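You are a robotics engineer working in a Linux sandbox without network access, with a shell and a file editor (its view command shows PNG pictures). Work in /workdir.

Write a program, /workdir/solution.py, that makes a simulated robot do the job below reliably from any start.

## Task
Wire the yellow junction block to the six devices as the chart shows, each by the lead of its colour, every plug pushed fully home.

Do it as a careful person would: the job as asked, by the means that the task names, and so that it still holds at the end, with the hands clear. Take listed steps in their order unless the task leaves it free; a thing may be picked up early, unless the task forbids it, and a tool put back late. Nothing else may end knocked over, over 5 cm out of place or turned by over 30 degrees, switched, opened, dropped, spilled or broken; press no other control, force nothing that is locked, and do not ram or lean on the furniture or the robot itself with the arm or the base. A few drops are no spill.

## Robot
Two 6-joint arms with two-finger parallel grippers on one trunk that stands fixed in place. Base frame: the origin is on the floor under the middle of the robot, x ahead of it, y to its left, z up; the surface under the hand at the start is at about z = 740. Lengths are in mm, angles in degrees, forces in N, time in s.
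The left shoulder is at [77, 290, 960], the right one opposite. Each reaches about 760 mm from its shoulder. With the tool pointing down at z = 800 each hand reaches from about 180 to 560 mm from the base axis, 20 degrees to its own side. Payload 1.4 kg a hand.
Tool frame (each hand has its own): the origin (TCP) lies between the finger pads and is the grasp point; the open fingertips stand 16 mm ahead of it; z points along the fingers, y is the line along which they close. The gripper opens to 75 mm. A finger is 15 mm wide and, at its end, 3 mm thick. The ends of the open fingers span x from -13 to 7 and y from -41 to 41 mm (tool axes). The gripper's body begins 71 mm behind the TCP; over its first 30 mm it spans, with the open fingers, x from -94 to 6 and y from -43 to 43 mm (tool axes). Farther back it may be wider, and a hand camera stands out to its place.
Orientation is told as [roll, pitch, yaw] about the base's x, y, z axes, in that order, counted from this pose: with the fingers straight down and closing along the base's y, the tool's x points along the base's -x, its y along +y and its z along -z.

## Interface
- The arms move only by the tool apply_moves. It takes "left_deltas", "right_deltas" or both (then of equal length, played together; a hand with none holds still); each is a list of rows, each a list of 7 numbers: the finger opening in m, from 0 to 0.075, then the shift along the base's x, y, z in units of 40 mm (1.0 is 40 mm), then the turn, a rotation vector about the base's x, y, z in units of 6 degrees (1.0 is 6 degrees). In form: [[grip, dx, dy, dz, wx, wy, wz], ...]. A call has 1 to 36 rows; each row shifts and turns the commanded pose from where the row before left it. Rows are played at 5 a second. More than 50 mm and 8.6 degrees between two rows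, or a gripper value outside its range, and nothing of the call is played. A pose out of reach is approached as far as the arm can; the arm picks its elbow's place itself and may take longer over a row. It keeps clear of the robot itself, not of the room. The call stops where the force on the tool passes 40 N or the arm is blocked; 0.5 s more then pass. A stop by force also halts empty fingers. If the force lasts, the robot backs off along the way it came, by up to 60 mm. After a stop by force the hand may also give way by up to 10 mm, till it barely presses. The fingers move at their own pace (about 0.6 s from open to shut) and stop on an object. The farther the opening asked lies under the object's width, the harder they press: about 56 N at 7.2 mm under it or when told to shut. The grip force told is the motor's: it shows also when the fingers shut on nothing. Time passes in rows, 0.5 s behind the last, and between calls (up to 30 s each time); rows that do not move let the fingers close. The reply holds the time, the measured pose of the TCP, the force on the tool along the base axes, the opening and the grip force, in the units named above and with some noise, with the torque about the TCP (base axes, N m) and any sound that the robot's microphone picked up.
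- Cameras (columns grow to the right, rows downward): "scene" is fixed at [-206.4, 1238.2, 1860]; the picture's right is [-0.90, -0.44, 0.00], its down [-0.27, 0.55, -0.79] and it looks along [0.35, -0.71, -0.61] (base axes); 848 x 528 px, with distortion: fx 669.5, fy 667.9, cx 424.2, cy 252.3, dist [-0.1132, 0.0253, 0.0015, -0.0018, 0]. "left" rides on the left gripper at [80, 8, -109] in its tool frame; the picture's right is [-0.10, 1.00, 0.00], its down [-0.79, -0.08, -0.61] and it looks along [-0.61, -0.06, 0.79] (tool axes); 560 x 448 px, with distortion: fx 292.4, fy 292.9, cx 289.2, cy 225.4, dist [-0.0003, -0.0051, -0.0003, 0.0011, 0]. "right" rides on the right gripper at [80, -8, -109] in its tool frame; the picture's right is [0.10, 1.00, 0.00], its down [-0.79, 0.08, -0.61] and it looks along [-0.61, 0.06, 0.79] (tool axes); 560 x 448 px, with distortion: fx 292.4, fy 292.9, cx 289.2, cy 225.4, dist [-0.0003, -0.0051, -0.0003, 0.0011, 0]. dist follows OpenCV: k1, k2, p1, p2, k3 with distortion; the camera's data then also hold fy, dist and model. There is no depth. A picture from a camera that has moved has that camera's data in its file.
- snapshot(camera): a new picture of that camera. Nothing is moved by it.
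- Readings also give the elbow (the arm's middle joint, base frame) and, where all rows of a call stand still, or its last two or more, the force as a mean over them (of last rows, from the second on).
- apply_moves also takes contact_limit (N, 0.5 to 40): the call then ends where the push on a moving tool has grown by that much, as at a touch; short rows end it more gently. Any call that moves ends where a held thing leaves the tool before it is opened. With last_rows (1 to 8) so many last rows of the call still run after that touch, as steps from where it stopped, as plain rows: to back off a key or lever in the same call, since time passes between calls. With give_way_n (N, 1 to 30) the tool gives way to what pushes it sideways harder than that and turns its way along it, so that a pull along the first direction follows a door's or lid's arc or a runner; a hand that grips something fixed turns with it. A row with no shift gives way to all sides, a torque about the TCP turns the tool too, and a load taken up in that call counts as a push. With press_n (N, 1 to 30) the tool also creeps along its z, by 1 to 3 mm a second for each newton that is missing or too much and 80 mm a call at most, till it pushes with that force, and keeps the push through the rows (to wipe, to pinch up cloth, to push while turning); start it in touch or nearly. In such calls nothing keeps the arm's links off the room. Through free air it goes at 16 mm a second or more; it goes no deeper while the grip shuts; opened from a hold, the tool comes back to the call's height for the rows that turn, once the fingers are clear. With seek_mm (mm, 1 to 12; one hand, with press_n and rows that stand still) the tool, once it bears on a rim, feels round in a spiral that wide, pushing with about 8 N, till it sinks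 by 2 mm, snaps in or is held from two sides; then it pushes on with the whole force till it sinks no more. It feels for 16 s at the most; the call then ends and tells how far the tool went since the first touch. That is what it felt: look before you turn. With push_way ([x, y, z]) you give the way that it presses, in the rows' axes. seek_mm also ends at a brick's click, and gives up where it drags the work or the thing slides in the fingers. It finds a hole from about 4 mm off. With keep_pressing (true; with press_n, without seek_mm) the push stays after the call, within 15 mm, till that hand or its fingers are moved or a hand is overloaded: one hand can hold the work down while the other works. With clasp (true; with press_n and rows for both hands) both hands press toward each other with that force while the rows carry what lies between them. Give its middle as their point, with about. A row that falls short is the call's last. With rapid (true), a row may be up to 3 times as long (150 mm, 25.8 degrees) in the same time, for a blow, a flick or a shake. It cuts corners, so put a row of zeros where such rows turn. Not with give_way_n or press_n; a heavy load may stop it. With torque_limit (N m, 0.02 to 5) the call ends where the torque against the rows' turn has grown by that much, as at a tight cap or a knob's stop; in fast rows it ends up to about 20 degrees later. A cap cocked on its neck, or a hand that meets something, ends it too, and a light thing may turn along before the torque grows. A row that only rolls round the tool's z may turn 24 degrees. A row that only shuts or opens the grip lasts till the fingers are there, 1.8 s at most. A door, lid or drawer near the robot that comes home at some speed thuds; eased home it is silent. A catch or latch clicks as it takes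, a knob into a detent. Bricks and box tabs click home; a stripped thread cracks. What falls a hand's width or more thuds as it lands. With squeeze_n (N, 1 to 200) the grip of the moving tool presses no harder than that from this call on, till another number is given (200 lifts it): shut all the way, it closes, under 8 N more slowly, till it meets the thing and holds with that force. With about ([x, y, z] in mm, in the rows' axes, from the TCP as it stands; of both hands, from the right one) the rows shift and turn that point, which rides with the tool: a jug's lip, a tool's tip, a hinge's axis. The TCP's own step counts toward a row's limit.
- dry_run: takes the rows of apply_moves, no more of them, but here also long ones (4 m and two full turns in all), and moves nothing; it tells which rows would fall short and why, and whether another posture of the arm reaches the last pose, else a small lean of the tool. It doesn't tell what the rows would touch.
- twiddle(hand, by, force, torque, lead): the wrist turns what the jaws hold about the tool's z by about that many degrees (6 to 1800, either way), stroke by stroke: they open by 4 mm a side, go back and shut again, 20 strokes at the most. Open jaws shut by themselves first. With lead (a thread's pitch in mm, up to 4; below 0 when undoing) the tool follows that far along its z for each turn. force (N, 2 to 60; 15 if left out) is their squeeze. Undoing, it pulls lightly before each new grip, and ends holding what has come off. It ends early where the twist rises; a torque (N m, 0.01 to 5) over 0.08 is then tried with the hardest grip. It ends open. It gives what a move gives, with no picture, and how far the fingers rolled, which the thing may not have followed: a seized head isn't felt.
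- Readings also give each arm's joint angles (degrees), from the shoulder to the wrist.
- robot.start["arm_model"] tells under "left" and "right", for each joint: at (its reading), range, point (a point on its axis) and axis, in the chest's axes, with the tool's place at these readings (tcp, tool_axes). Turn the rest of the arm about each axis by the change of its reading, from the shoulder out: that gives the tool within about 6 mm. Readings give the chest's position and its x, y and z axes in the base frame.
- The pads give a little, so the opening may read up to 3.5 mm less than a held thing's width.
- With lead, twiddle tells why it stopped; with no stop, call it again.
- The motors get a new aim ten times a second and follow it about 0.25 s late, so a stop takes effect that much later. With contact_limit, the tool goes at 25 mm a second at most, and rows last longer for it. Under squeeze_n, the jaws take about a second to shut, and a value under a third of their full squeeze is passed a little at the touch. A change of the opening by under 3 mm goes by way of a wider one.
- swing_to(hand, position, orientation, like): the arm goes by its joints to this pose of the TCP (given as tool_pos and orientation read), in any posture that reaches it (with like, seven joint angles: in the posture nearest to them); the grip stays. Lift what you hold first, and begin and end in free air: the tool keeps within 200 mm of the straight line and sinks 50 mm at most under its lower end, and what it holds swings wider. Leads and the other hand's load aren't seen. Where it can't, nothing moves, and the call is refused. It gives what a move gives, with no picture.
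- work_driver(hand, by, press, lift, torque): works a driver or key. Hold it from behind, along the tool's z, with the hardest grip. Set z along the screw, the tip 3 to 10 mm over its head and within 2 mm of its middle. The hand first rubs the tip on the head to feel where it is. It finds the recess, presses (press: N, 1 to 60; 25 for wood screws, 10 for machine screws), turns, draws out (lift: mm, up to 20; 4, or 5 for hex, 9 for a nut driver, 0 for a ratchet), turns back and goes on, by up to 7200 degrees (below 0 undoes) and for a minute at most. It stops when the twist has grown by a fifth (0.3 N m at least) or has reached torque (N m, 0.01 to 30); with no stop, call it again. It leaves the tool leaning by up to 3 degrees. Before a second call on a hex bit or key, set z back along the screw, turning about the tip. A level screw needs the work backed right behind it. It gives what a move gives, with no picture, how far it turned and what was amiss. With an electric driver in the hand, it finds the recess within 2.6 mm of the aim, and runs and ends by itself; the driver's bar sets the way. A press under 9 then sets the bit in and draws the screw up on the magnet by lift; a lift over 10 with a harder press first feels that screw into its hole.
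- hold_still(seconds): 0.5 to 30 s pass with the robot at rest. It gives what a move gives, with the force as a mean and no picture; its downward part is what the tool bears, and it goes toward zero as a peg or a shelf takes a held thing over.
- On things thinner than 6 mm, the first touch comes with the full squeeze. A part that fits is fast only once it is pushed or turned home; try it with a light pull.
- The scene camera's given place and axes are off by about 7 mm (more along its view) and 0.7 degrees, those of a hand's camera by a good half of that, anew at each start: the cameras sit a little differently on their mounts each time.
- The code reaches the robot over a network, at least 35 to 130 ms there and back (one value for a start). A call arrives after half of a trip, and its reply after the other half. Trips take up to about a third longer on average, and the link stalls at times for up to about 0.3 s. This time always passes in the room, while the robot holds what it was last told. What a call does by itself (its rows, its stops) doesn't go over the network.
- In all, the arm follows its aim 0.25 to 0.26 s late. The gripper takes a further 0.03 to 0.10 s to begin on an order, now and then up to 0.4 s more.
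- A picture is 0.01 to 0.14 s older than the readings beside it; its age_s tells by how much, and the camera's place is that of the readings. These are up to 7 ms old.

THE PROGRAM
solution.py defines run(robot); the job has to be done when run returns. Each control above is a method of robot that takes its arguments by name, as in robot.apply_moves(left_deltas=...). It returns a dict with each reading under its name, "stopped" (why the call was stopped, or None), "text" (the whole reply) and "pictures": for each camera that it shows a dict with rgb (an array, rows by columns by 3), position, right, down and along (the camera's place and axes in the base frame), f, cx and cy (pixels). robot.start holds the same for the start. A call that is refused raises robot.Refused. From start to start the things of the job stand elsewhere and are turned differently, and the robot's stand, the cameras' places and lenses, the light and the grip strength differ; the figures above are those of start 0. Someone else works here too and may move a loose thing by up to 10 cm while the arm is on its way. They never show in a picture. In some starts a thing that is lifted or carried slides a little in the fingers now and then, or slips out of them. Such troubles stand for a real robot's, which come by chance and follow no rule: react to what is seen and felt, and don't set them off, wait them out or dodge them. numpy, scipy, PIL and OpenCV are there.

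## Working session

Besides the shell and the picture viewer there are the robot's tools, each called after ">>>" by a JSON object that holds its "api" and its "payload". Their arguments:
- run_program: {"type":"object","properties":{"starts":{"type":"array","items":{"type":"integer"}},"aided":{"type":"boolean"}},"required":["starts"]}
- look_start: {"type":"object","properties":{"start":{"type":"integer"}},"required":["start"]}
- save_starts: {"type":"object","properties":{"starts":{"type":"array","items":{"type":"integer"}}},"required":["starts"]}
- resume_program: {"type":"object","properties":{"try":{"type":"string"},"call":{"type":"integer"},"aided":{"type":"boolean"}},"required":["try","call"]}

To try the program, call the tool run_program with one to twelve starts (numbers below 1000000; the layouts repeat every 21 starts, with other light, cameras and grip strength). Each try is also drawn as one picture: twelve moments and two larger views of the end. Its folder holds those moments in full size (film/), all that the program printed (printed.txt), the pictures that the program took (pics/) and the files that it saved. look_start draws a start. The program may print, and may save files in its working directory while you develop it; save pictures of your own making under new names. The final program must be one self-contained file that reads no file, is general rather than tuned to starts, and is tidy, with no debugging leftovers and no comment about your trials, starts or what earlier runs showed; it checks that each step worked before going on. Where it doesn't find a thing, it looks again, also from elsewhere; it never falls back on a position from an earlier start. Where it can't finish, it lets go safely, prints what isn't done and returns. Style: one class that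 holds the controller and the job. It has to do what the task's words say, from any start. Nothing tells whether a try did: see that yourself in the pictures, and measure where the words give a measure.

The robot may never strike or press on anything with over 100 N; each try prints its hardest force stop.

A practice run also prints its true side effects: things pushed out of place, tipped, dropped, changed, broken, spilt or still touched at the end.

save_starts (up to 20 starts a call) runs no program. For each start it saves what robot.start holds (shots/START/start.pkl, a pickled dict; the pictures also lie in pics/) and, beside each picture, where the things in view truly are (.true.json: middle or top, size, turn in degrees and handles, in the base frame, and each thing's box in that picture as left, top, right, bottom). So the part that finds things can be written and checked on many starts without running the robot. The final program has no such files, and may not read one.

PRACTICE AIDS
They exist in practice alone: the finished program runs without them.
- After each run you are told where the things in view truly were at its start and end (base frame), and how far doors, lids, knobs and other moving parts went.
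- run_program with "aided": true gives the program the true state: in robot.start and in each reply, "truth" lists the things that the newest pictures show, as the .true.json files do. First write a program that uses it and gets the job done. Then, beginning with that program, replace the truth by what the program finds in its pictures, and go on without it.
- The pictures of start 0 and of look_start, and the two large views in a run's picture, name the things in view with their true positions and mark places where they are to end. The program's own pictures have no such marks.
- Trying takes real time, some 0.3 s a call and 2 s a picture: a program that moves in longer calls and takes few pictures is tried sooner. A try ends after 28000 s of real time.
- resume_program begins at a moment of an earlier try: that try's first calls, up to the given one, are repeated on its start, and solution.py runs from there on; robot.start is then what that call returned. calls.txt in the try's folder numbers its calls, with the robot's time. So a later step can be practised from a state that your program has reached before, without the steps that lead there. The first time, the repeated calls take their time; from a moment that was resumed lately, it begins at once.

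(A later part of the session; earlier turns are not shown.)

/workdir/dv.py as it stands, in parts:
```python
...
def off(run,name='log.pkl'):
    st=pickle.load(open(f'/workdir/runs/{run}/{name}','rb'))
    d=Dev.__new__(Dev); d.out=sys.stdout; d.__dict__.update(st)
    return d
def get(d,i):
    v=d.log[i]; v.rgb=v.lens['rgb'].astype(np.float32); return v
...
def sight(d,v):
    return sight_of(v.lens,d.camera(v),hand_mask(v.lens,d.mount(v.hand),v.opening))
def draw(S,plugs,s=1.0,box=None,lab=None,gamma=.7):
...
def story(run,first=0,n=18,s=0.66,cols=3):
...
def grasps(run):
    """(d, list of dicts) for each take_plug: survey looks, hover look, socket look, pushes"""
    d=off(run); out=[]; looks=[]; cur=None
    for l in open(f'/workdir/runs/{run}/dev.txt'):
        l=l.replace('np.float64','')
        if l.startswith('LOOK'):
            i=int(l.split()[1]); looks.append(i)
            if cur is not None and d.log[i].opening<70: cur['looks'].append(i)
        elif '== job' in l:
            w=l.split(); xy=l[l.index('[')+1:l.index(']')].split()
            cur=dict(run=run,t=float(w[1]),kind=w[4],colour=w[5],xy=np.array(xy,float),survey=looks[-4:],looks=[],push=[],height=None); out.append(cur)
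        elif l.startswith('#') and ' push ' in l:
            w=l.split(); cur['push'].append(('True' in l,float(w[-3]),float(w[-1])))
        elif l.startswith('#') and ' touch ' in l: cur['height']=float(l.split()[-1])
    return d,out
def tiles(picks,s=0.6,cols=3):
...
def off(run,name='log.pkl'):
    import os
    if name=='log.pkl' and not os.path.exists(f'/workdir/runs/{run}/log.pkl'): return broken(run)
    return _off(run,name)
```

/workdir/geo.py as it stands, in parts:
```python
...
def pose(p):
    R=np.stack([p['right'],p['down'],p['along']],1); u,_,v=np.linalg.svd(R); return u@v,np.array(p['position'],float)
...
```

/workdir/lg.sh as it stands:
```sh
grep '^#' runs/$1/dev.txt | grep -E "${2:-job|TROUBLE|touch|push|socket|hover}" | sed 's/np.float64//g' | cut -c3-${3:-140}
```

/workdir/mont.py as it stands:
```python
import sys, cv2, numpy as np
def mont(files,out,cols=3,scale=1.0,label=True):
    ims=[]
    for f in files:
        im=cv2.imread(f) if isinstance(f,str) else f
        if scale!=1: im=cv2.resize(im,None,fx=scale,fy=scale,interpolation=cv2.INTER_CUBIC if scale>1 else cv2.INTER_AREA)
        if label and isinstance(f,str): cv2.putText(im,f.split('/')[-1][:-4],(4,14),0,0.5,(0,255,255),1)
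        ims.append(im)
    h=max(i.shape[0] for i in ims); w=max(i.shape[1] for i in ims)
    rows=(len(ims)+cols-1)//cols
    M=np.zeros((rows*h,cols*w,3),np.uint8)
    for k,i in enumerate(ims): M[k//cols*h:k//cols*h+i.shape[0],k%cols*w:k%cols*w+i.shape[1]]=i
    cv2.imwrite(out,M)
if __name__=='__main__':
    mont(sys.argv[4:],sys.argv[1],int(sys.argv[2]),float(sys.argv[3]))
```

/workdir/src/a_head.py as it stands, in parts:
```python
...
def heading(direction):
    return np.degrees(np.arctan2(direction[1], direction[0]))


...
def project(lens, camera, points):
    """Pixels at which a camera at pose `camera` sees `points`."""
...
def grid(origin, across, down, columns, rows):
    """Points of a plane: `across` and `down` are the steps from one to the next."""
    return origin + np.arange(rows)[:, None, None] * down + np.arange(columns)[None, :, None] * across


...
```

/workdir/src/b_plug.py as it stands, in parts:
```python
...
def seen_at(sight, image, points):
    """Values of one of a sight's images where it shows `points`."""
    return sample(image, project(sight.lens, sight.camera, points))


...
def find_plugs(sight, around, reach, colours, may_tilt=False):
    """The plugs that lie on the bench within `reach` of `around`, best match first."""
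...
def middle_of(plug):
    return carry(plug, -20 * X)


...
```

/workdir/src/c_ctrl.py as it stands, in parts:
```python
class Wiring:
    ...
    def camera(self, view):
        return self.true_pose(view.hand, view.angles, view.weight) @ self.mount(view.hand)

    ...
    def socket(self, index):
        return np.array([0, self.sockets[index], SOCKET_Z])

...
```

View /workdir/tmp/a.png

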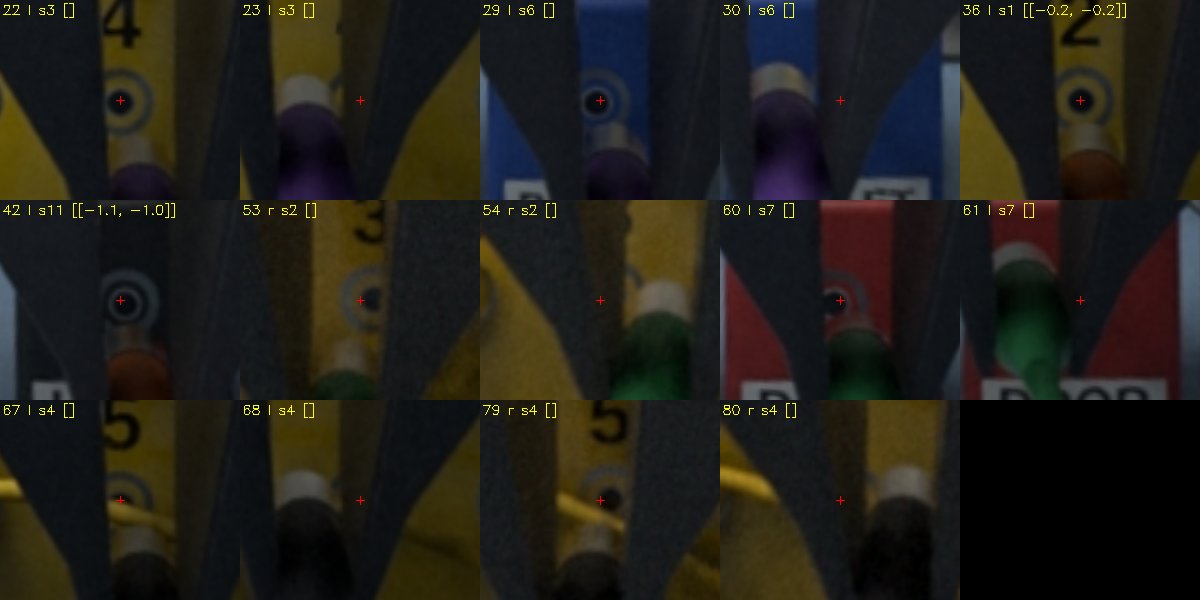

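```bash
cd /workdir && cat > t12.py <<'EOF'
from dv import *
tiles([('017_start127',(250,539,659)),('017_start134',(652,762,1103)),('017_start137',(700,855,985)),('017_start146',(700,912)),('017_start140',(600,))],s=0.62)
EOF
python3 t12.py; sh lg.sh 017_start140 'job|TROUBLE' 90 | grep -B2 -A2 'has moved'; grep -n 'pop' runs/017_start134/dev.txt | cut -c1-200; grep -n -B6 -A3 'passed\|40 N' runs/017_start143/dev.txt | cut -c1-220 | head -30
```

```text
574.1 == job plug grey [-109.  -76.] l 0 -5.0 None
621.1 == job plug green [-105.    0.] l 2 0.8 [-90. 249.]
627.5 TROUBLE the green plug has moved
639.9 == job plug green [-134.  171.] l 2 1.0 [-90. 249.]
718.0 == job plug green [-93. 227.] l 6 -5.0 None
529-  t 1018.7 l n 13 {} tcp [-153.   257.   101.3] lag [ 2.3 -0.8 -6.5] F [-0.5, 0.9, 0.9] w 25.7 0.1 
530-LOOK 108 left 
531-# 1018.7 tilt 2.9
532-  t 1020.5 l n 3 {} tcp [-152.2  258.3   45.2] lag [ 1.1 -1.4 -7.3] F [0.0, 0.2, 1.7] w 25.7 0.1 
533-  t 1023.5 l n 11 {'contact_limit': 7} tcp [-152.6  258.4   20.9] lag [ 1.4 -1.5 -7. ] F [-1.4, 0.0, 0.9] w 25.7 0.1 
534-# 1023.5 touch height 3.6
535:  t 1024.6 l n 1 {} tcp [-154.   259.    20.4] lag [0. 0. 0.] F [-1.1, -0.8, 2.0] w 3.5 51.0 stopped in row 1 (left hand): the force on the tool passed its limit at 40 N (the readings are from after the  stops so far
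536-# 1024.6 width 3.5
537:  t 1025.8 l n 1 {} tcp [-153.9  259.    20.5] lag [-0.1  0.  -0.1] F [0.1, -0.2, -0.4] w 26.5 0.1  stops so far: 1, the hardest at 40 N
538-# 1025.8 TROUBLE the left fingers did not get a clean hold
539:  t 1026.7 l n 1 {} tcp [-153.9  259.    20.5] lag [-0.1  0.  -0.1] F [1.0, -0.2, 0.1] w 26.5 0.1  stops so far: 1, the hardest at 40 N
540:  t 1028.5 l n 5 {} tcp [-166.1  246.8  118.8] lag [ 0.4 -0.4  1.2] F [2.2, -0.3, -1.4] w 26.5 0.1  stops so far: 1, the hardest at 40 N
541:  t 1031.3 l n 10 {} tcp [-188.7  130.7  171.2] lag [-1.3 -0.7 -1.2] F [0.2, 0.4, 0.7] w 74.9 0.1  stops so far: 1, the hardest at 40 N
542-LOOK 109 left 
543:  t 1034.0 l n 8 {} tcp [-204.1  290.9  244.2] lag [ 0.1 -1.3  1.2] F [-0.3, -0.5, -0.7] w 74.9 0.1  stops so far: 1, the hardest at 40 N
544:  t 1036.8 r n 10 {} tcp [-188.5 -132.2  168.1] lag [-1.4  2.2  1.8] F [-1.1, -1.7, 0.4] w 74.5 0.0  stops so far: 1, the hardest at 40 N
545-LOOK 110 right 
546:  t 1039.9 r n 10 {} tcp [-207.2 -354.   243.2] lag [-0.6  3.7  2.3] F [-1.7, 0.6, -1.2] w 74.5 0.1  stops so far: 1, the hardest at 40 N
547-LOOK 111 left 
548-LOOK 112 right 
549-# 1039.9 plugs [('green', [-126.0, 276.0], 38, 0.98, 1.78), ('black', [-105.0, 94.0], -118, 0.97, 1.97), ('black', [-126.0, 112.0], -106, 0.97, 2.63)] [0, 1, 2, 3, 5, 7, 8, 9, 11] lost set() doubt set()
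550-# 1039.9 == job plug green [-126.  276.] l 6 0.3 None
551:  t 1045.7 l n 11 {} tcp [-130.4  270.9   95. ] lag [-0.4  1.2 -0.3] F [0.3, 0.2, -0.2] w 26.1 0.0  stops so far: 1, the hardest at 40 N
552-LOOK 113 left 
553-# 1045.7 tilt 0.3
554:  t 1047.6 l n 3 {} tcp [-129.6  272.8   38.5] lag [-1.5  0.5 -0.8] F [0.7, 0.1, 1.5] w 26.1 0.1  stops so far: 1, the hardest at 40 N
555:  t 1050.1 l n 11 {'contact_limit': 7} tcp [-129.   273.4   21.7] lag [0. 0. 0.] F [-1.1, 0.5, 3.4] w 26.1 0.1 stopped in row 9 (left hand): the force on the tool changed by as much as was asked; the commanded pose n
556-# 1050.1 touch height 4.4
557:  t 1051.3 l n 1 {} tcp [-130.4  275.3   21.4] lag [ 1.4 -1.9  0.4] F [-0.1, 0.8, 3.4] w 12.5 50.9  stops so far: 1, the hardest at 40 N
558-# 1051.3 width 12.5
```

View /workdir/tmp/a.png

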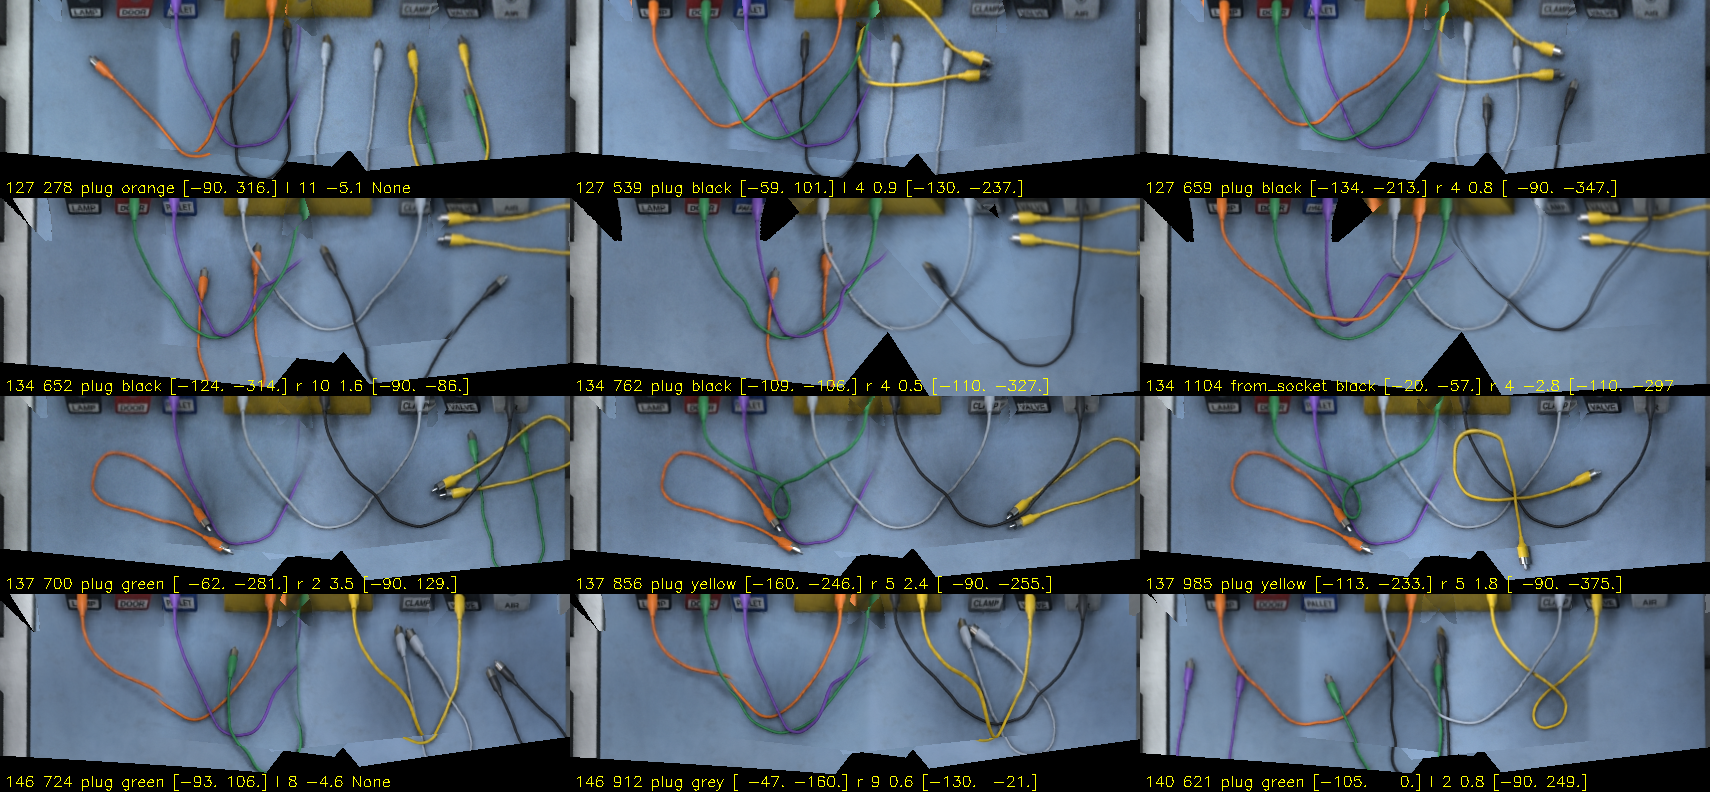

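```bash
cd /workdir && cat src/b_plug.py
```

```text
# ---------------------------------------------------------------- plugs in pictures

# A plug's frame lies in the front face of its collar, x along the pin.
# Its parts: from, to (along x) and radius.
METAL_PARTS = np.array([(0, 8.5, 2.5), (-11.3, 0, 7.2)])
COLOURED_PARTS = np.array([(-30.2, -11.3, 6.9), (-32, -30, 6.0), (-34, -32, 4.8), (-39, -34, 3.9),
                           (-44.5, -39, 3.3), (-58, -44.5, 2.25)])
PLUG_RADIUS = 7.2
PIN = 9.0
TILT_SCALE = (-4, 1, 6.5, 10, 20), (-8, 0, 0, 8, 20)   # the tilt that a plug's outline fits, and its true tilt
# Each colour against the bench's, as logarithms: red over blue, and magenta over green.
VIVID = {"orange": (1.41, -0.02), "yellow": (1.46, -0.41), "green": (0.04, -0.47), "purple": (0.0, 0.43)}
NEUTRAL = 0.19                     # red over blue of grey, black and metal
COLOURS = [*VIVID, "grey", "black"]
BENCH_CORNERS = np.array([(-330, -425), (-3, 455)])


def tint_of(rgb):
    """Logarithms of red over blue, of magenta over green, and of the brightness."""
    return np.log(rgb + 3) @ np.float32([[1, 0.5, 1 / 3], [0, -1, 1 / 3], [-1, 0.5, 1 / 3]])


def ramp(value, low, high):
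    return np.clip((value - low) / (high - low), 0, 1)


def finger_corners(opening, side):
    """Corners of a finger in the tool frame."""
    corners = np.array([(7, 0, 16.5), (-3, 0, 16.5), (7, 3, 16.5), (-3, 3, 16.5),
                        (7, 0, -50), (-62, 0, -50), (7, 24, -50), (-62, 24, -50)])
    return (corners + opening / 2 * Y) * (1, side, 1)


def hand_mask(lens, mount, opening):
    """True where a hand's picture shows the hand itself."""
    mask = np.zeros(lens["rgb"].shape[:2], np.uint8)
    for side in (1, -1):
        outline = cv2.convexHull(project(lens, mount, finger_corners(opening, side)).astype(np.float32))
        cv2.fillConvexPoly(mask, np.round(outline * 8).astype(np.int32), 1, shift=3)
    mask[int(project(lens, mount, (-62, 0, -50))[1]):] = 1
    return mask > 0


def bench_tint(tint, on_bench):
    """The bench's own tint at each pixel, soft shadows included."""
    small, weight = tint[::4, ::4], on_bench[::4, ::4].astype(np.float32)
    bench = np.median(small[weight > 0] if weight.any() else small.reshape(-1, 3), axis=0)
    for spread, reach in ((0.12, 24), (0.08, 10), (0.07, 4), (0.06, 2.5)):
        alike = weight * np.exp(-(((small - bench) * (1, 1, 0.2)) ** 2).sum(2) / spread ** 2).astype(np.float32)
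        bench = ((cv2.GaussianBlur(small * alike[..., None], (0, 0), reach) + 0.01 * bench)
                 / (cv2.GaussianBlur(alike, (0, 0), reach)[..., None] + 0.01))
    return cv2.resize(bench.astype(np.float32), tint.shape[1::-1])


def sight_of(lens, camera, hidden):
    """A picture of the bench, sorted by how much each pixel shows of each lead's colour."""
    height, width = hidden.shape
    ray = rays(lens, camera, np.mgrid[:height, :width][::-1].reshape(2, -1).T).reshape(height, width, 3)
    ground = camera[:2, 3] - ray[..., :2] * (camera[2, 3] / np.minimum(ray[..., 2:], -1e-3))
    on_bench = ~hidden & ((ground > BENCH_CORNERS[0]) & (ground < BENCH_CORNERS[1])).all(2)
    tint = tint_of(cv2.GaussianBlur(lens["rgb"].astype(np.float32), (0, 0), 0.7))
    tint = tint - bench_tint(tint, on_bench)
    tints = np.float32(list(VIVID.values()))
    length = np.linalg.norm(tints, axis=1)
    along = tint[..., :2] @ (tints.T / length)
    shares = {name: ramp(along[..., k] / length[k], 0.25, 0.75) * (along.argmax(2) == k)
              for k, name in enumerate(VIVID)}
    vivid = np.max(list(shares.values()), axis=0)
    plain = 1 - cv2.dilate(ramp(vivid, 0.1, 0.6), np.ones((5, 5), np.uint8))
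    neutral = ramp(tint[..., 0] / NEUTRAL, 0.25, 0.75)
    dark = ramp(-tint[..., 2], 0.15, 0.35)
    black = dark * ramp(tint[..., 0] - 0.15 * tint[..., 2], 0.07, 0.17) * (1 - vivid)
    shares.update(grey=neutral * (1 - dark) * plain, black=black)
    solid = np.max([vivid, neutral, black], axis=0)
    sure = {**shares, "black": black * ramp(-tint[..., 2], 0.25, 0.45) * plain, "any": solid}
    traces = {name: np.where(on_bench, ramp(cv2.GaussianBlur(share, (0, 0), 0.8), 0.15, 0.45), np.nan)
              for name, share in sure.items()}
    return SimpleNamespace(lens=lens, camera=camera, hidden=hidden, on_bench=on_bench, shares=shares, solid=solid,
                           plain=plain, traces=traces,
                           rays=(ray / np.linalg.norm(ray, axis=2, keepdims=True)).astype(np.float32))


def seen_at(sight, image, points):
    """Values of one of a sight's images where it shows `points`."""
    return sample(image, project(sight.lens, sight.camera, points))


def window_on(sight, plug, colour, reach):
    """Rays, colour shares, solidity and weights of the pixels within `reach` of a plug's axis."""
    ends = carry(plug, np.outer((-48, 4), X))
    scale = sight.lens["f"] / np.linalg.norm(ends.mean(0) - sight.camera[:3, 3])
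    mask = np.zeros(sight.hidden.shape, np.uint8)
    cv2.line(mask, *project(sight.lens, sight.camera, ends).round().astype(int).tolist(), 1, int(2 * reach * scale) + 1)
    stride = max(1, int(scale * 0.9 + 0.5))
    where = tuple(stride * k for k in np.nonzero((mask & ~sight.hidden)[::stride, ::stride]))
    others = np.max([sight.shares[name][where] for name in VIVID if name != colour], axis=0)
    return SimpleNamespace(eye=sight.camera[:3, 3], focal=sight.lens["f"], rays=sight.rays[where],
                           own=sight.shares[colour][where], solid=sight.solid[where], uncovered=1 - others,
                           plain=sight.plain[where], like_metal={"grey": 1, "black": 1, "yellow": 0.5}.get(colour, 0))


def silhouette(window, plug):
    """How much of each of a window's pixels the plug's coloured parts and its metal would take up."""
    axis, origin = plug[:3, 0].astype(np.float32), (plug[:3, 3] - window.eye).astype(np.float32)
    cos = window.rays @ axis
    sin2 = np.maximum(1 - cos * cos, 1e-3)
    aside2 = (window.rays @ np.cross(axis, origin)) ** 2 / sin2
    along = (cos * (window.rays @ origin) - axis @ origin) / sin2
    stretch = sin2 / np.maximum(cos * cos, 0.04)
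    blur = 2.5 * np.linalg.norm(origin) / window.focal
    covers = []
    for parts in (COLOURED_PARTS, METAL_PARTS):
        first, last, radius = parts.T.astype(np.float32)[..., None]
        inside = (radius - np.sqrt(aside2 + (along - np.clip(along, first, last)) ** 2 * stretch)).max(0)
        covers.append(np.clip(0.5 + inside / blur, 0, 1))
    coloured, metal = covers
    return (coloured, metal * (1 - coloured)) if axis @ origin > 0 else (coloured * (1 - metal), metal)


def plug_misfit(window, plug):
    coloured, metal = silhouette(window, plug)
    return np.r_[(window.own - coloured) * (1 - metal * window.like_metal) * window.uncovered,
                 (window.solid - coloured - metal) * window.plain]


def plug_match(sight, plug, colour):
    """From 0 to 1: how well the picture shows a plug of that colour at that pose."""
    window = window_on(sight, plug, colour, 11)
    coloured, metal = silhouette(window, plug)
    shown = seen_at(sight, ~sight.hidden, carry(plug, np.outer((-42, -30, -20, -10, 0), X))[None])
    if not (shown > 0.5).all() or metal.sum() < 3:
        return 0.0
    own = window.own * (1 - metal * window.like_metal)
    shape = (own * coloured).sum() / np.sqrt((own * own).sum() * (window.uncovered * coloured ** 2).sum() + 1e-3)
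    collar = 1 - ((1 - window.solid) * window.plain * metal).sum() / metal.sum()
    crowd = window.solid[coloured + metal < 0.1].mean()
    return float(shape * min(1.0, 0.25 + collar) * min(1.0, 1.6 - crowd))


def fit_plug(sight, guess, colour, may_tilt):
    """The pose near `guess` at which the picture shows a lying plug."""
    def pose_of(values):
        plug = lying(middle_of(guess)[:2] + values[:2], heading(guess[:3, 0]) + 2 * values[2])
        return tilted(plug, 4 * values[3]) if may_tilt else plug

    def misfit(values):
        return np.r_[plug_misfit(window, pose_of(values)), values / 10]

    def slopes(values):
        return np.transpose([misfit(values + step) - misfit(values - step) for step in 0.5 * np.eye(len(values))])

    best = np.zeros(3 + may_tilt)
    for _ in range(2):
        window = window_on(sight, pose_of(best), colour, 12)
        best = least_squares(misfit, best, jac=slopes, method="lm", ftol=1e-3).x
    return pose_of(best)


def find_plugs(sight, around, reach, colours, may_tilt=False):
    """The plugs that lie on the bench within `reach` of `around`, best match first."""
    corner = np.array([min(around[0] + reach, -8), around[1] + reach, PLUG_RADIUS])
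    points = grid(corner, -Y, -X, 2 * reach, int(corner[0] - max(around[0] - reach, BENCH_CORNERS[0, 0])))
    disc = cv2.getStructuringElement(cv2.MORPH_ELLIPSE, (11, 11)).astype(np.float32)
    found = []
    for colour in colours:
        share = np.nan_to_num(seen_at(sight, sight.shares[colour] * sight.on_bench, points))
        score = cv2.GaussianBlur(cv2.filter2D(share, -1, disc / disc.sum()), (0, 0), 2)
        for row, column in peaks(score, 9, 0.6)[:5]:
            middle = points[row, column]
            window = window_on(sight, lying(middle, 0) @ frame(place=2 * X), colour, 30)
            guesses = [lying(middle + shift * level(yaw), yaw) for yaw in range(0, 360, 15) for shift in (-6, 0, 6)]
            guesses.sort(key=lambda guess: (plug_misfit(window, guess) ** 2).sum())
            for guess in guesses[0], next(other for other in guesses if other[:3, 0] @ guesses[0][:3, 0] < -0.7):
                plug = fit_plug(sight, guess, colour, may_tilt)
                found.append(SimpleNamespace(colour=colour, pose=plug, match=plug_match(sight, plug, colour)))
    return distinct(found)


def lying(middle, yaw):
    """Pose of a plug that lies on the bench with the middle of its coloured body at `middle`."""
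    return frame(spin(yaw * Z), np.r_[middle[:2], PLUG_RADIUS] + 20 * level(yaw))


def middle_of(plug):
    return carry(plug, -20 * X)


def distinct(plugs):
    """Of plugs that would lie in one place, keeps the best match."""
    kept = []
    for plug in sorted(plugs, key=lambda plug: -plug.match):
        if plug.match > 0.6 and all(np.linalg.norm(middle_of(plug.pose) - middle_of(other.pose)) > 13 for other in kept):
            kept.append(plug)
    return kept


def turned(plug, angle):
    """A plug's pose, turned about the upright through its middle."""
    return plug @ frame(place=-20 * X) @ frame(spin(angle * Z)) @ frame(place=20 * X)


def tilted(plug, angle):
    """A lying plug's pose with its tail propped up by `angle`, or its nose if that is below 0."""
    pivot = frame(place=-30 * (angle < 0) * X)
    return plug @ pivot @ frame(spin(angle * Y)) @ inverse(pivot)


def held(lean, along=HOLD_AT, height=TOUCH_Z):
    """Pose in the tool frame of a plug taken with the fingertips `height` above the bench."""
    tool = tool_pose((0, 0, 0), lean)
    return inverse(shifted(tool, (along, 0, height - PLUG_RADIUS) - carry(tool, FINGERTIP)))


def loop_between(first, second):
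    """Points (x, y) along which a lead comes to lie between the sockets at these two y."""
    t = np.linspace(0, 1, 60)
    span = second - first
    depth = 0.44 * np.sqrt(max(CABLE ** 2 - span ** 2, 0))
    return np.c_[-45 - depth * 4 * t * (1 - t), first + span * t * t * (3 - 2 * t)]


def occupied(sights, points, colour):
    """From 0 to 1 for each point: how far all pictures that show it agree that this colour is there."""
    flat = points.reshape(len(points), -1, 3)
    shown = np.fmin.reduce([seen_at(sight, sight.traces[colour], flat) for sight in sights])
    return np.nan_to_num(shown).reshape(points.shape[:-1])


def is_solid(sights, plug):
    """Whether no picture shows the bare bench where a plug's body would be."""
    return occupied(sights, carry(plug.pose, grid(np.array([-28, -3, 0]), 2 * Y, 2 * X, 4, 8)), "any").mean() > 0.6


def obstruction(sights, pose, colour):
    """How many cables of other colours pass where the fingers take hold of a plug, or over its tail."""
    heights = np.arange(2.0, 46, 3)
    local = grid(np.array([-62, -15, -pose[2, 3]]), 2 * X, 2 * Y, 35, 16)
    points = carry(pose, local) + heights[:, None, None, None] * Z
    others = {name: occupied(sights, points, name) for name in COLOURS if name != colour}
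    for sight in sights:
        ray = points - sight.camera[:3, 3]
        from_collar = np.linalg.norm(np.cross(ray, carry(pose, -3 * X) - sight.camera[:3, 3]), axis=-1)
        for name in others.keys() - VIVID.keys():
            others[name] *= from_collar > 13 * np.linalg.norm(ray, axis=-1)
    harm = np.max(list(others.values()), axis=0) * (0.3 + 0.7 * ramp(heights, 9, 14))[:, None, None]
    return float((harm.max(0) * np.where(local[..., 0] < -39, 0.4, 1)).sum() * 4 / 180)


def cable_pieces(sights, colour):
    """Poses, as of plugs, at which a straight piece of this colour's lead lies on the bench."""
    points = grid(np.array([-240.0, BENCH_CORNERS[0, 1], 3]), 2 * Y, 2 * X, 440, 105)
    shown = occupied(sights, points, colour).astype(np.float32)
    yaws, scores = range(-90, 90, 15), []
    for yaw in yaws:
        end = (7 * level(yaw)[1::-1]).round().astype(int)
        stroke = cv2.line(np.zeros((15, 15), np.float32), (7 - end).tolist(), (7 + end).tolist(), 1)
        scores.append(cv2.GaussianBlur(cv2.filter2D(shown, -1, stroke / stroke.sum()), (0, 0), 0.7))
    return [lying(points[row, column], yaws[np.argmax([score[row, column] for score in scores])])
            for row, column in peaks(np.max(scores, axis=0), 6, 0.6)[:30]]
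```

```bash
cd /workdir && sh lg.sh 017_start127 'job|TROUBLE|plugs|caught' 520 | head -14 | sed "s/'//g; s/\.0,/,/g; s/\.0\]/]/g" | cut -c1-420; cat > t12.py <<'EOF'
from dv import *
story('017_start127',0,9,0.62)
EOF
python3 t12.py
```

```text
76.5 plugs [(orange, [-142, 224], 5, 0.99, 0.0), (orange, [-133, 142], 4, 0.99, 0.0), (yellow, [-79, -186], 10, 0.99, 0.0), (yellow, [-61, -266], 10, 0.99, 0.27), (green, [-163, -198], 15, 0.99, 0.11), (green, [-141, -278], 16, 0.98, 0.28), (purple, [-62, 367], -7, 0.99, 0.01), (purple, [-73, 285], -7, 0.99, 0.0), (grey, [-66, -45], -6, 0.97, 0.0), (grey, [-73, -128], -6, 0.96, 0.0), (black, [-63, 19], -2, 0.98, 0.0)
76.5 == job plug purple [-73. 285.] l 3 0.7 [-90. 191.]
157.8 plugs [(orange, [-140, 226], 5, 0.99, 0.0), (orange, [-132, 143], 6, 0.98, 0.83), (yellow, [-78, -186], 11, 0.99, 0.0), (yellow, [-61, -266], 10, 0.99, 0.12), (green, [-163, -198], 15, 0.99, 0.11), (green, [-144, -279], 16, 0.98, 0.28), (purple, [-95, 173], 17, 0.99, 0.1), (grey, [-74, -128], -5, 0.97, 0.0), (grey, [-64, -44], -5, 0.93, 0.0), (black, [-59, 102], -4, 0.98, 0.0), (black, [-43, 17], 0, 0.92, 0.13)
157.8 == job plug purple [-95. 173.] l 6 -4.7 None
200.1 plugs [(orange, [-140, 226], 5, 0.99, 0.0), (orange, [-132, 143], 6, 0.98, 1.4), (yellow, [-61, -267], 10, 0.99, 0.25), (yellow, [-78, -186], 11, 0.99, 0.0), (green, [-162, -198], 15, 0.99, 0.11), (green, [-144, -279], 16, 0.98, 0.31), (grey, [-73, -128], -5, 0.97, 0.0), (grey, [-64, -45], -6, 0.97, 0.0), (black, [-58, 101], -5, 0.98, 0.0), (black, [-42, 17], 0, 0.93, 0.09)] [3, 6] lost set() doubt set()
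200.1 == job plug orange [-140.  226.] l 1 0.5 [-90. 347.]
277.9 plugs [(orange, [-90, 316], 47, 0.98, 0.0), (yellow, [-78, -185], 11, 0.99, 0.0), (yellow, [-64, -268], 11, 0.99, 0.13), (green, [-162, -198], 15, 0.99, 0.12), (green, [-141, -278], 16, 0.98, 0.28), (grey, [-73, -129], -5, 0.97, 0.01), (grey, [-64, -47], -6, 0.97, 0.01), (black, [-58, 101], -3, 0.98, 0.0), (black, [-40, 16], 0, 0.93, 0.13)] [1, 3, 6] lost set() doubt set()
277.9 == job plug orange [-90. 316.] l 11 -5.1 None
319.4 plugs [(yellow, [-78, -185], 11, 0.99, 0.0), (yellow, [-61, -267], 10, 0.99, 0.34), (green, [-162, -198], 15, 0.99, 0.1), (green, [-144, -279], 16, 0.98, 0.32), (grey, [-72, -129], -6, 0.98, 0.0), (grey, [-65, -46], -6, 0.96, 0.0), (black, [-57, 102], -3, 0.99, 0.0), (black, [-40, 19], 1, 0.95, 0.13)] [1, 3, 6, 11] lost set() doubt set()
319.4 == job plug yellow [ -78. -185.] r 5 0.9 [ -90. -325.]
354.2 TROUBLE drop 48
356.7 TROUBLE the lead has slipped out of the right hand
370.5 plugs [(yellow, [-89, -193], -81, 0.93, 0.0), (yellow, [-72, -171], -107, 0.78, 0.01), (green, [-162, -200], 13, 0.99, 0.0), (green, [-144, -278], 15, 0.99, 0.0), (grey, [-65, -46], -7, 0.96, 1.76), (grey, [-77, -129], -6, 0.85, 2.97), (black, [-57, 102], -3, 0.99, 0.01), (black, [-43, 16], 1, 0.93, 1.31)] [1, 3, 6, 11] lost set() doubt set()
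370.5 == job plug green [-144. -278.] r 2 1.6 [-90. 149.]
```

View /workdir/tmp/a.png

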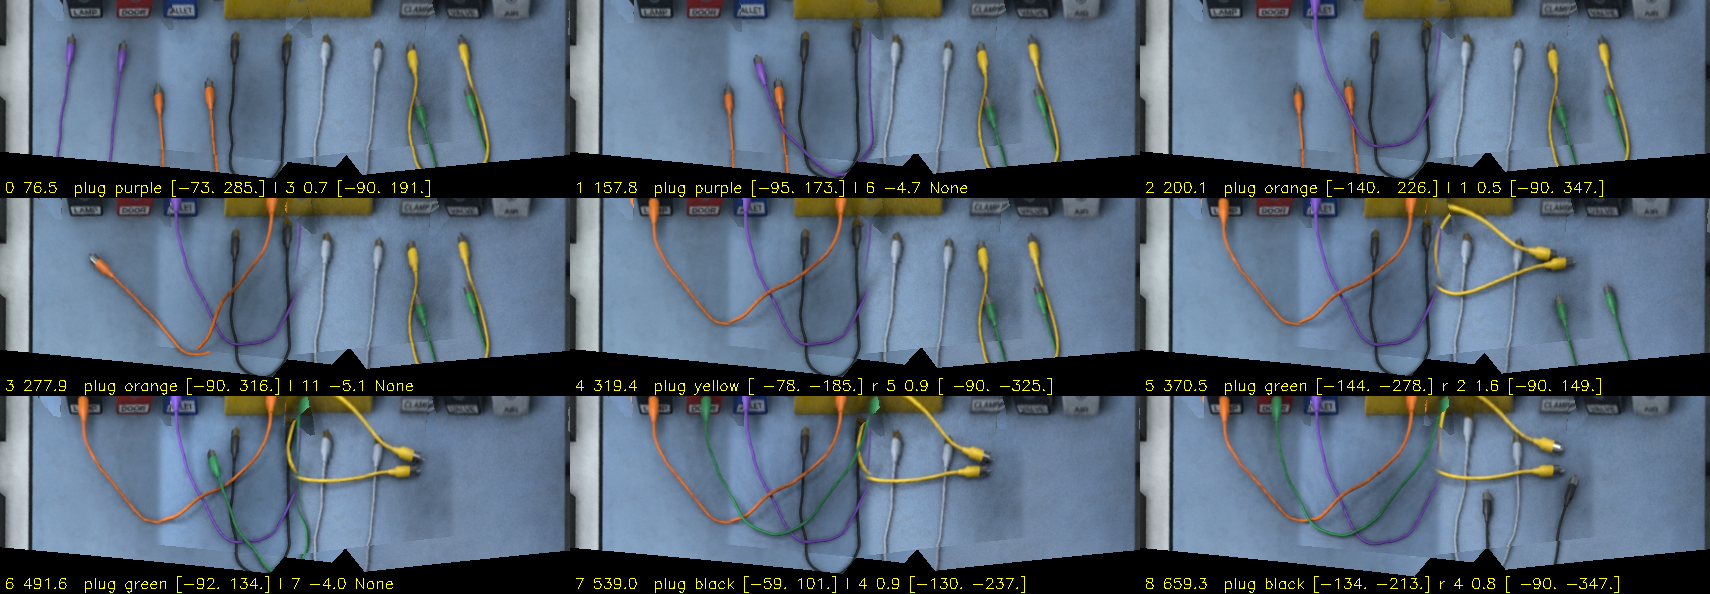

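```bash
cd /workdir && cat >> dv.py <<'EOF'
def survey_list(run):
    """(time, look indices, home, lost) of each survey"""
    d=off(run); looks=[]; out=[]
    for l in open(f'/workdir/runs/{run}/dev.txt'):
        if l.startswith('LOOK'): looks.append(int(l.split()[1]))
        elif l.startswith('#'):
            if ' plugs ' in l:
                tail=l[l.rindex('] [')+2:]; home=eval(tail[:tail.index(']')+1]); lost=eval(tail.split('lost')[1].split('doubt')[0].replace('np.int64',''))
                out.append((float(l.split()[1]),[i for i in looks if i<len(d.log) and d.log[i].opening>70][-10:],home,lost))
            looks=[]
    return d,out
EOF
cat > t13.py <<'EOF'
from dv import *
d,S=survey_list('017_start134'); ims=[]
for t,looks,home,lost in S:
    if lost and t<1110:
        d.sights=[sight(d,get(d,i)) for i in looks]
        pts=(d.socket(10)+grid(np.array([-56,-3,0]),1.5*Y,2*X,5,8)+np.array([-3,0,3])[:,None,None,None]*Z)
        for i,s in zip(looks,d.sights):
            v=seen_at(s,s.traces['any'],pts.reshape(3,-1,3)).reshape(3,8,5)
            if np.isfinite(v).any():
                print(t,i,d.camera(d.log[i])[:3,3].round(),np.isfinite(v).mean().round(2),np.nan_to_num(v).max((0,2)).round(1))
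                px=project(s.lens,s.camera,pts.reshape(-1,3)); c=px.mean(0).round().astype(int)
                im=(np.clip((s.lens['rgb'][...,::-1]/255.)**.7*1.1,0,1)*255).astype(np.uint8)
                tr=(np.nan_to_num(s.traces['any'],nan=.3)*255).astype(np.uint8)[...,None].repeat(3,2)
                row=[]
                for a in (im,tr):
                    a=cv2.resize(cv2.getRectSubPix(a,(60,60),tuple(map(float,c))),None,fx=4,fy=4,interpolation=cv2.INTER_CUBIC)
                    for p in px[::3]: cv2.circle(a,tuple(((p-c+30)*4).round().astype(int).tolist()),1,(0,0,255),-1)
                    row.append(a[::-1,::-1])
                ims.append(np.vstack(row))
mont(ims,'tmp/a.png',8)
EOF
python3 t13.py
```

```text
762.2 84 [-295. -142.  250.] 0.53 [1. 1. 1. 1. 1. 1. 0. 0.]
762.2 85 [-278. -104.  341.] 1.0 [0.5 0.7 0.9 0.9 1.  1.  1.  1. ]
762.2 86 [-278. -362.  340.] 1.0 [0.6 0.8 1.  1.  1.  1.  1.  1. ]
762.2 87 [-272. -352.  250.] 0.75 [1. 1. 1. 1. 1. 1. 1. 1.]
762.2 89 [-300. -356.  340.] 1.0 [1. 1. 1. 1. 1. 1. 1. 1.]
1103.7 119 [-297. -140.  254.] 0.58 [1. 1. 1. 1. 1. 1. 0. 0.]
1103.7 120 [-283.  -99.  346.] 1.0 [0.  0.  0.  0.  0.  0.  0.3 0.8]
1103.7 121 [-283. -358.  347.] 1.0 [0.2 0.7 1.  1.  1.  1.  1.  1. ]
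1103.7 122 [-277. -350.  254.] 0.73 [0.9 1.  1.  1.  1.  1.  1.  1. ]
1103.7 124 [-303. -352.  347.] 1.0 [0.2 0.8 1.  1.  1.  1.  1.  1. ]
```

View /workdir/tmp/a.png

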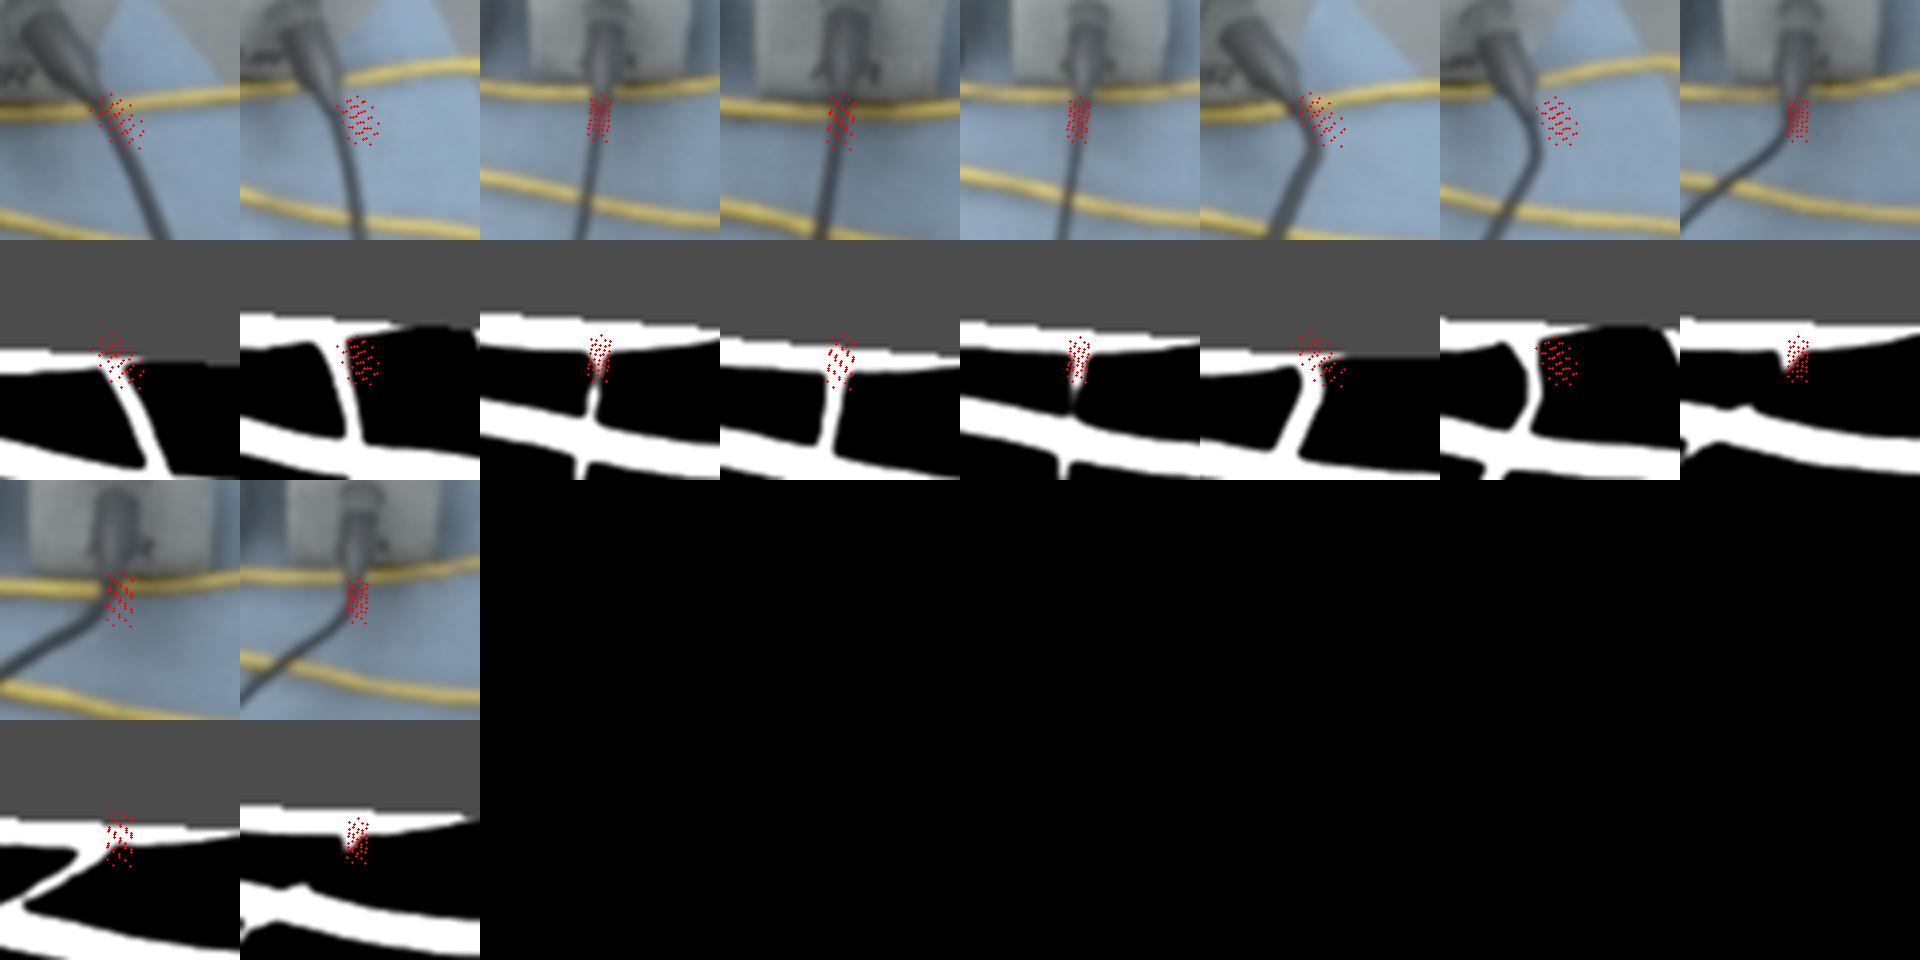

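```bash
cd /workdir && grep -A4 'job from_socket' runs/017_start134/dev.txt | cut -c1-200; grep -h -A6 'job from_socket' runs/015*/dev.txt | cut -c1-200; cat > t14.py <<'EOF'
from dv import *
ims=[]
for run in ['017_start137','017_start140','017_start143','017_start146','017_start136']:
    d=off(run); last=None; n=0
    for l in open(f'runs/{run}/dev.txt'):
        l=l.replace('np.float64','')
        if l.startswith('LOOK'): last=int(l.split()[1])
        if '== job' in l: job=l; col=l.split()[5]; xy=np.array(l[l.index('[')+1:l.index(']')].split(),float)
        if 'TROUBLE' in l and ('moved' in l or 'way' in l or 'clean' in l):
            S=sight(d,get(d,last)); P=find_plugs(S,xy,40,[col],True)
            c=project(S.lens,S.camera,np.r_[xy,7]); c=np.array([560,448])-c
            box=(int(c[0])-75,int(c[1])-75,int(c[0])+75,int(c[1])+75)
            ims.append(draw(S,P,1.8,box,f'{run[9:]} {l.split()[1]} {" ".join(l.split()[4:8])}'))
            print(run,l.split()[1],col,xy,[(middle_of(p.pose)[:2].round().tolist(),round(heading(p.pose[:3,0])),round(p.match,2)) for p in P])
mont(ims,'tmp/a.png',6)
EOF
python3 t14.py
```

```text
# 1103.7 == job from_socket black [-20. -57.] r 4 -2.8 [-110. -297.]
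  t 1111.7 r n 16 {} tcp [-36.1 -58.   92.2] lag [  0.1   0.9 -11.1] F [-2.1, -1.9, 0.3] w 26.2 0.0 
  t 1114.7 r n 10 {'contact_limit': 9} tcp [-25.5 -58.   61.8] lag [ -0.6   0.9 -10.8] F [-2.1, -2.5, -0.2] w 26.2 0.1 
# 1114.7 TROUBLE something is in the way of the right fingers
  t 1115.6 r n 1 {} tcp [-25.4 -58.   61.8] lag [ -0.7   0.9 -10.8] F [-2.2, -1.3, 0.5] w 26.2 0.0 
--
# 1156.4 == job from_socket black [-20. -57.] r 4 -0.8 [-110. -297.]
  t 1164.5 r n 16 {} tcp [-35.9 -57.5  91.9] lag [ -0.1   0.4 -10.8] F [-2.5, -1.0, -0.5] w 26.3 0.0 
  t 1167.3 r n 10 {'contact_limit': 9} tcp [-24.9 -58.4  63.2] lag [ -1.1   1.3 -12.2] F [-1.8, -0.6, 0.8] w 26.3 0.0 
# 1167.3 TROUBLE something is in the way of the right fingers
  t 1168.3 r n 1 {} tcp [-24.8 -58.3  63.2] lag [ -1.2   1.2 -12.2] F [-2.3, -1.1, 0.5] w 26.3 0.0 
# 887.6 == job from_socket black [-20. -57.] r 4 -2.9 [ -90. -347.]
  t 892.8 r n 16 {} tcp [-36.8 -56.   81.6] lag [ 0.9 -1.  -1.1] F [-2.0, -1.5, 0.4] w 26.0 0.0 
  t 895.5 r n 10 {'contact_limit': 9} tcp [-26.3 -57.7  51.8] lag [ 0.4  0.7 -1.2] F [-1.8, -1.4, -0.2] w 26.0 0.2 
  t 896.7 r n 3 {} tcp [-25.6 -56.9  50.1] lag [ 0.2  0.6 -0.8] F [-2.8, -2.2, 0.6] w 26.0 0.0 
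  t 897.7 r n 1 {} tcp [-25.8 -57.8  50. ] lag [ 0.4  1.5 -0.7] F [1.0, 0.8, 0.3] w 12.7 55.4 
# 897.7 width 12.7
  t 898.9 r n 3 {} tcp [-30.7 -55.7  49.4] lag [-29.7 -10.   -8.5] F [8.6, 2.1, -0.9] w 12.7 56.0 
017_start137 90.4 black [-77.  54.] [([-74.0, 54.0], -20, 0.97)]
017_start137 531.2 yellow [-134. -257.] [([-121.0, -243.0], 117, 0.97), ([-135.0, -257.0], 99, 0.94), ([-99.0, -280.0], 119, 0.61)]
017_start137 685.1 yellow [-134. -257.] [([-121.0, -242.0], 116, 0.97), ([-135.0, -257.0], 100, 0.9)]
017_start137 838.7 yellow [-161. -244.] [([-181.0, -254.0], 112, 0.99), ([-160.0, -248.0], 137, 0.98)]
017_start137 863.2 yellow [-160. -246.] [([-181.0, -254.0], 112, 0.99), ([-160.0, -248.0], 139, 0.98)]
017_start137 887.9 yellow [-160. -246.] [([-181.0, -254.0], 112, 0.99), ([-161.0, -248.0], 138, 0.97)]
017_start140 627.5 green [-105.    0.] [([-112.0, -2.0], -1, 0.95)]
017_start143 936.0 green [-20.  19.] [([8.0, 55.0], -8, 0.96), ([-11.0, 51.0], 157, 0.67)]
017_start143 969.2 green [-20.  19.] [([7.0, 55.0], -10, 0.96), ([-10.0, 51.0], 157, 0.68)]
017_start143 1025.8 green [-147.  261.] [([-147.0, 261.0], 47, 0.99)]
017_start146 936.0 grey [ -47. -160.] [([-48.0, -160.0], 19, 0.97), ([-54.0, -184.0], 73, 0.9)]
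017_start136 805.2 black [-78.  90.] [([-65.0, 103.0], 53, 0.79)]
```

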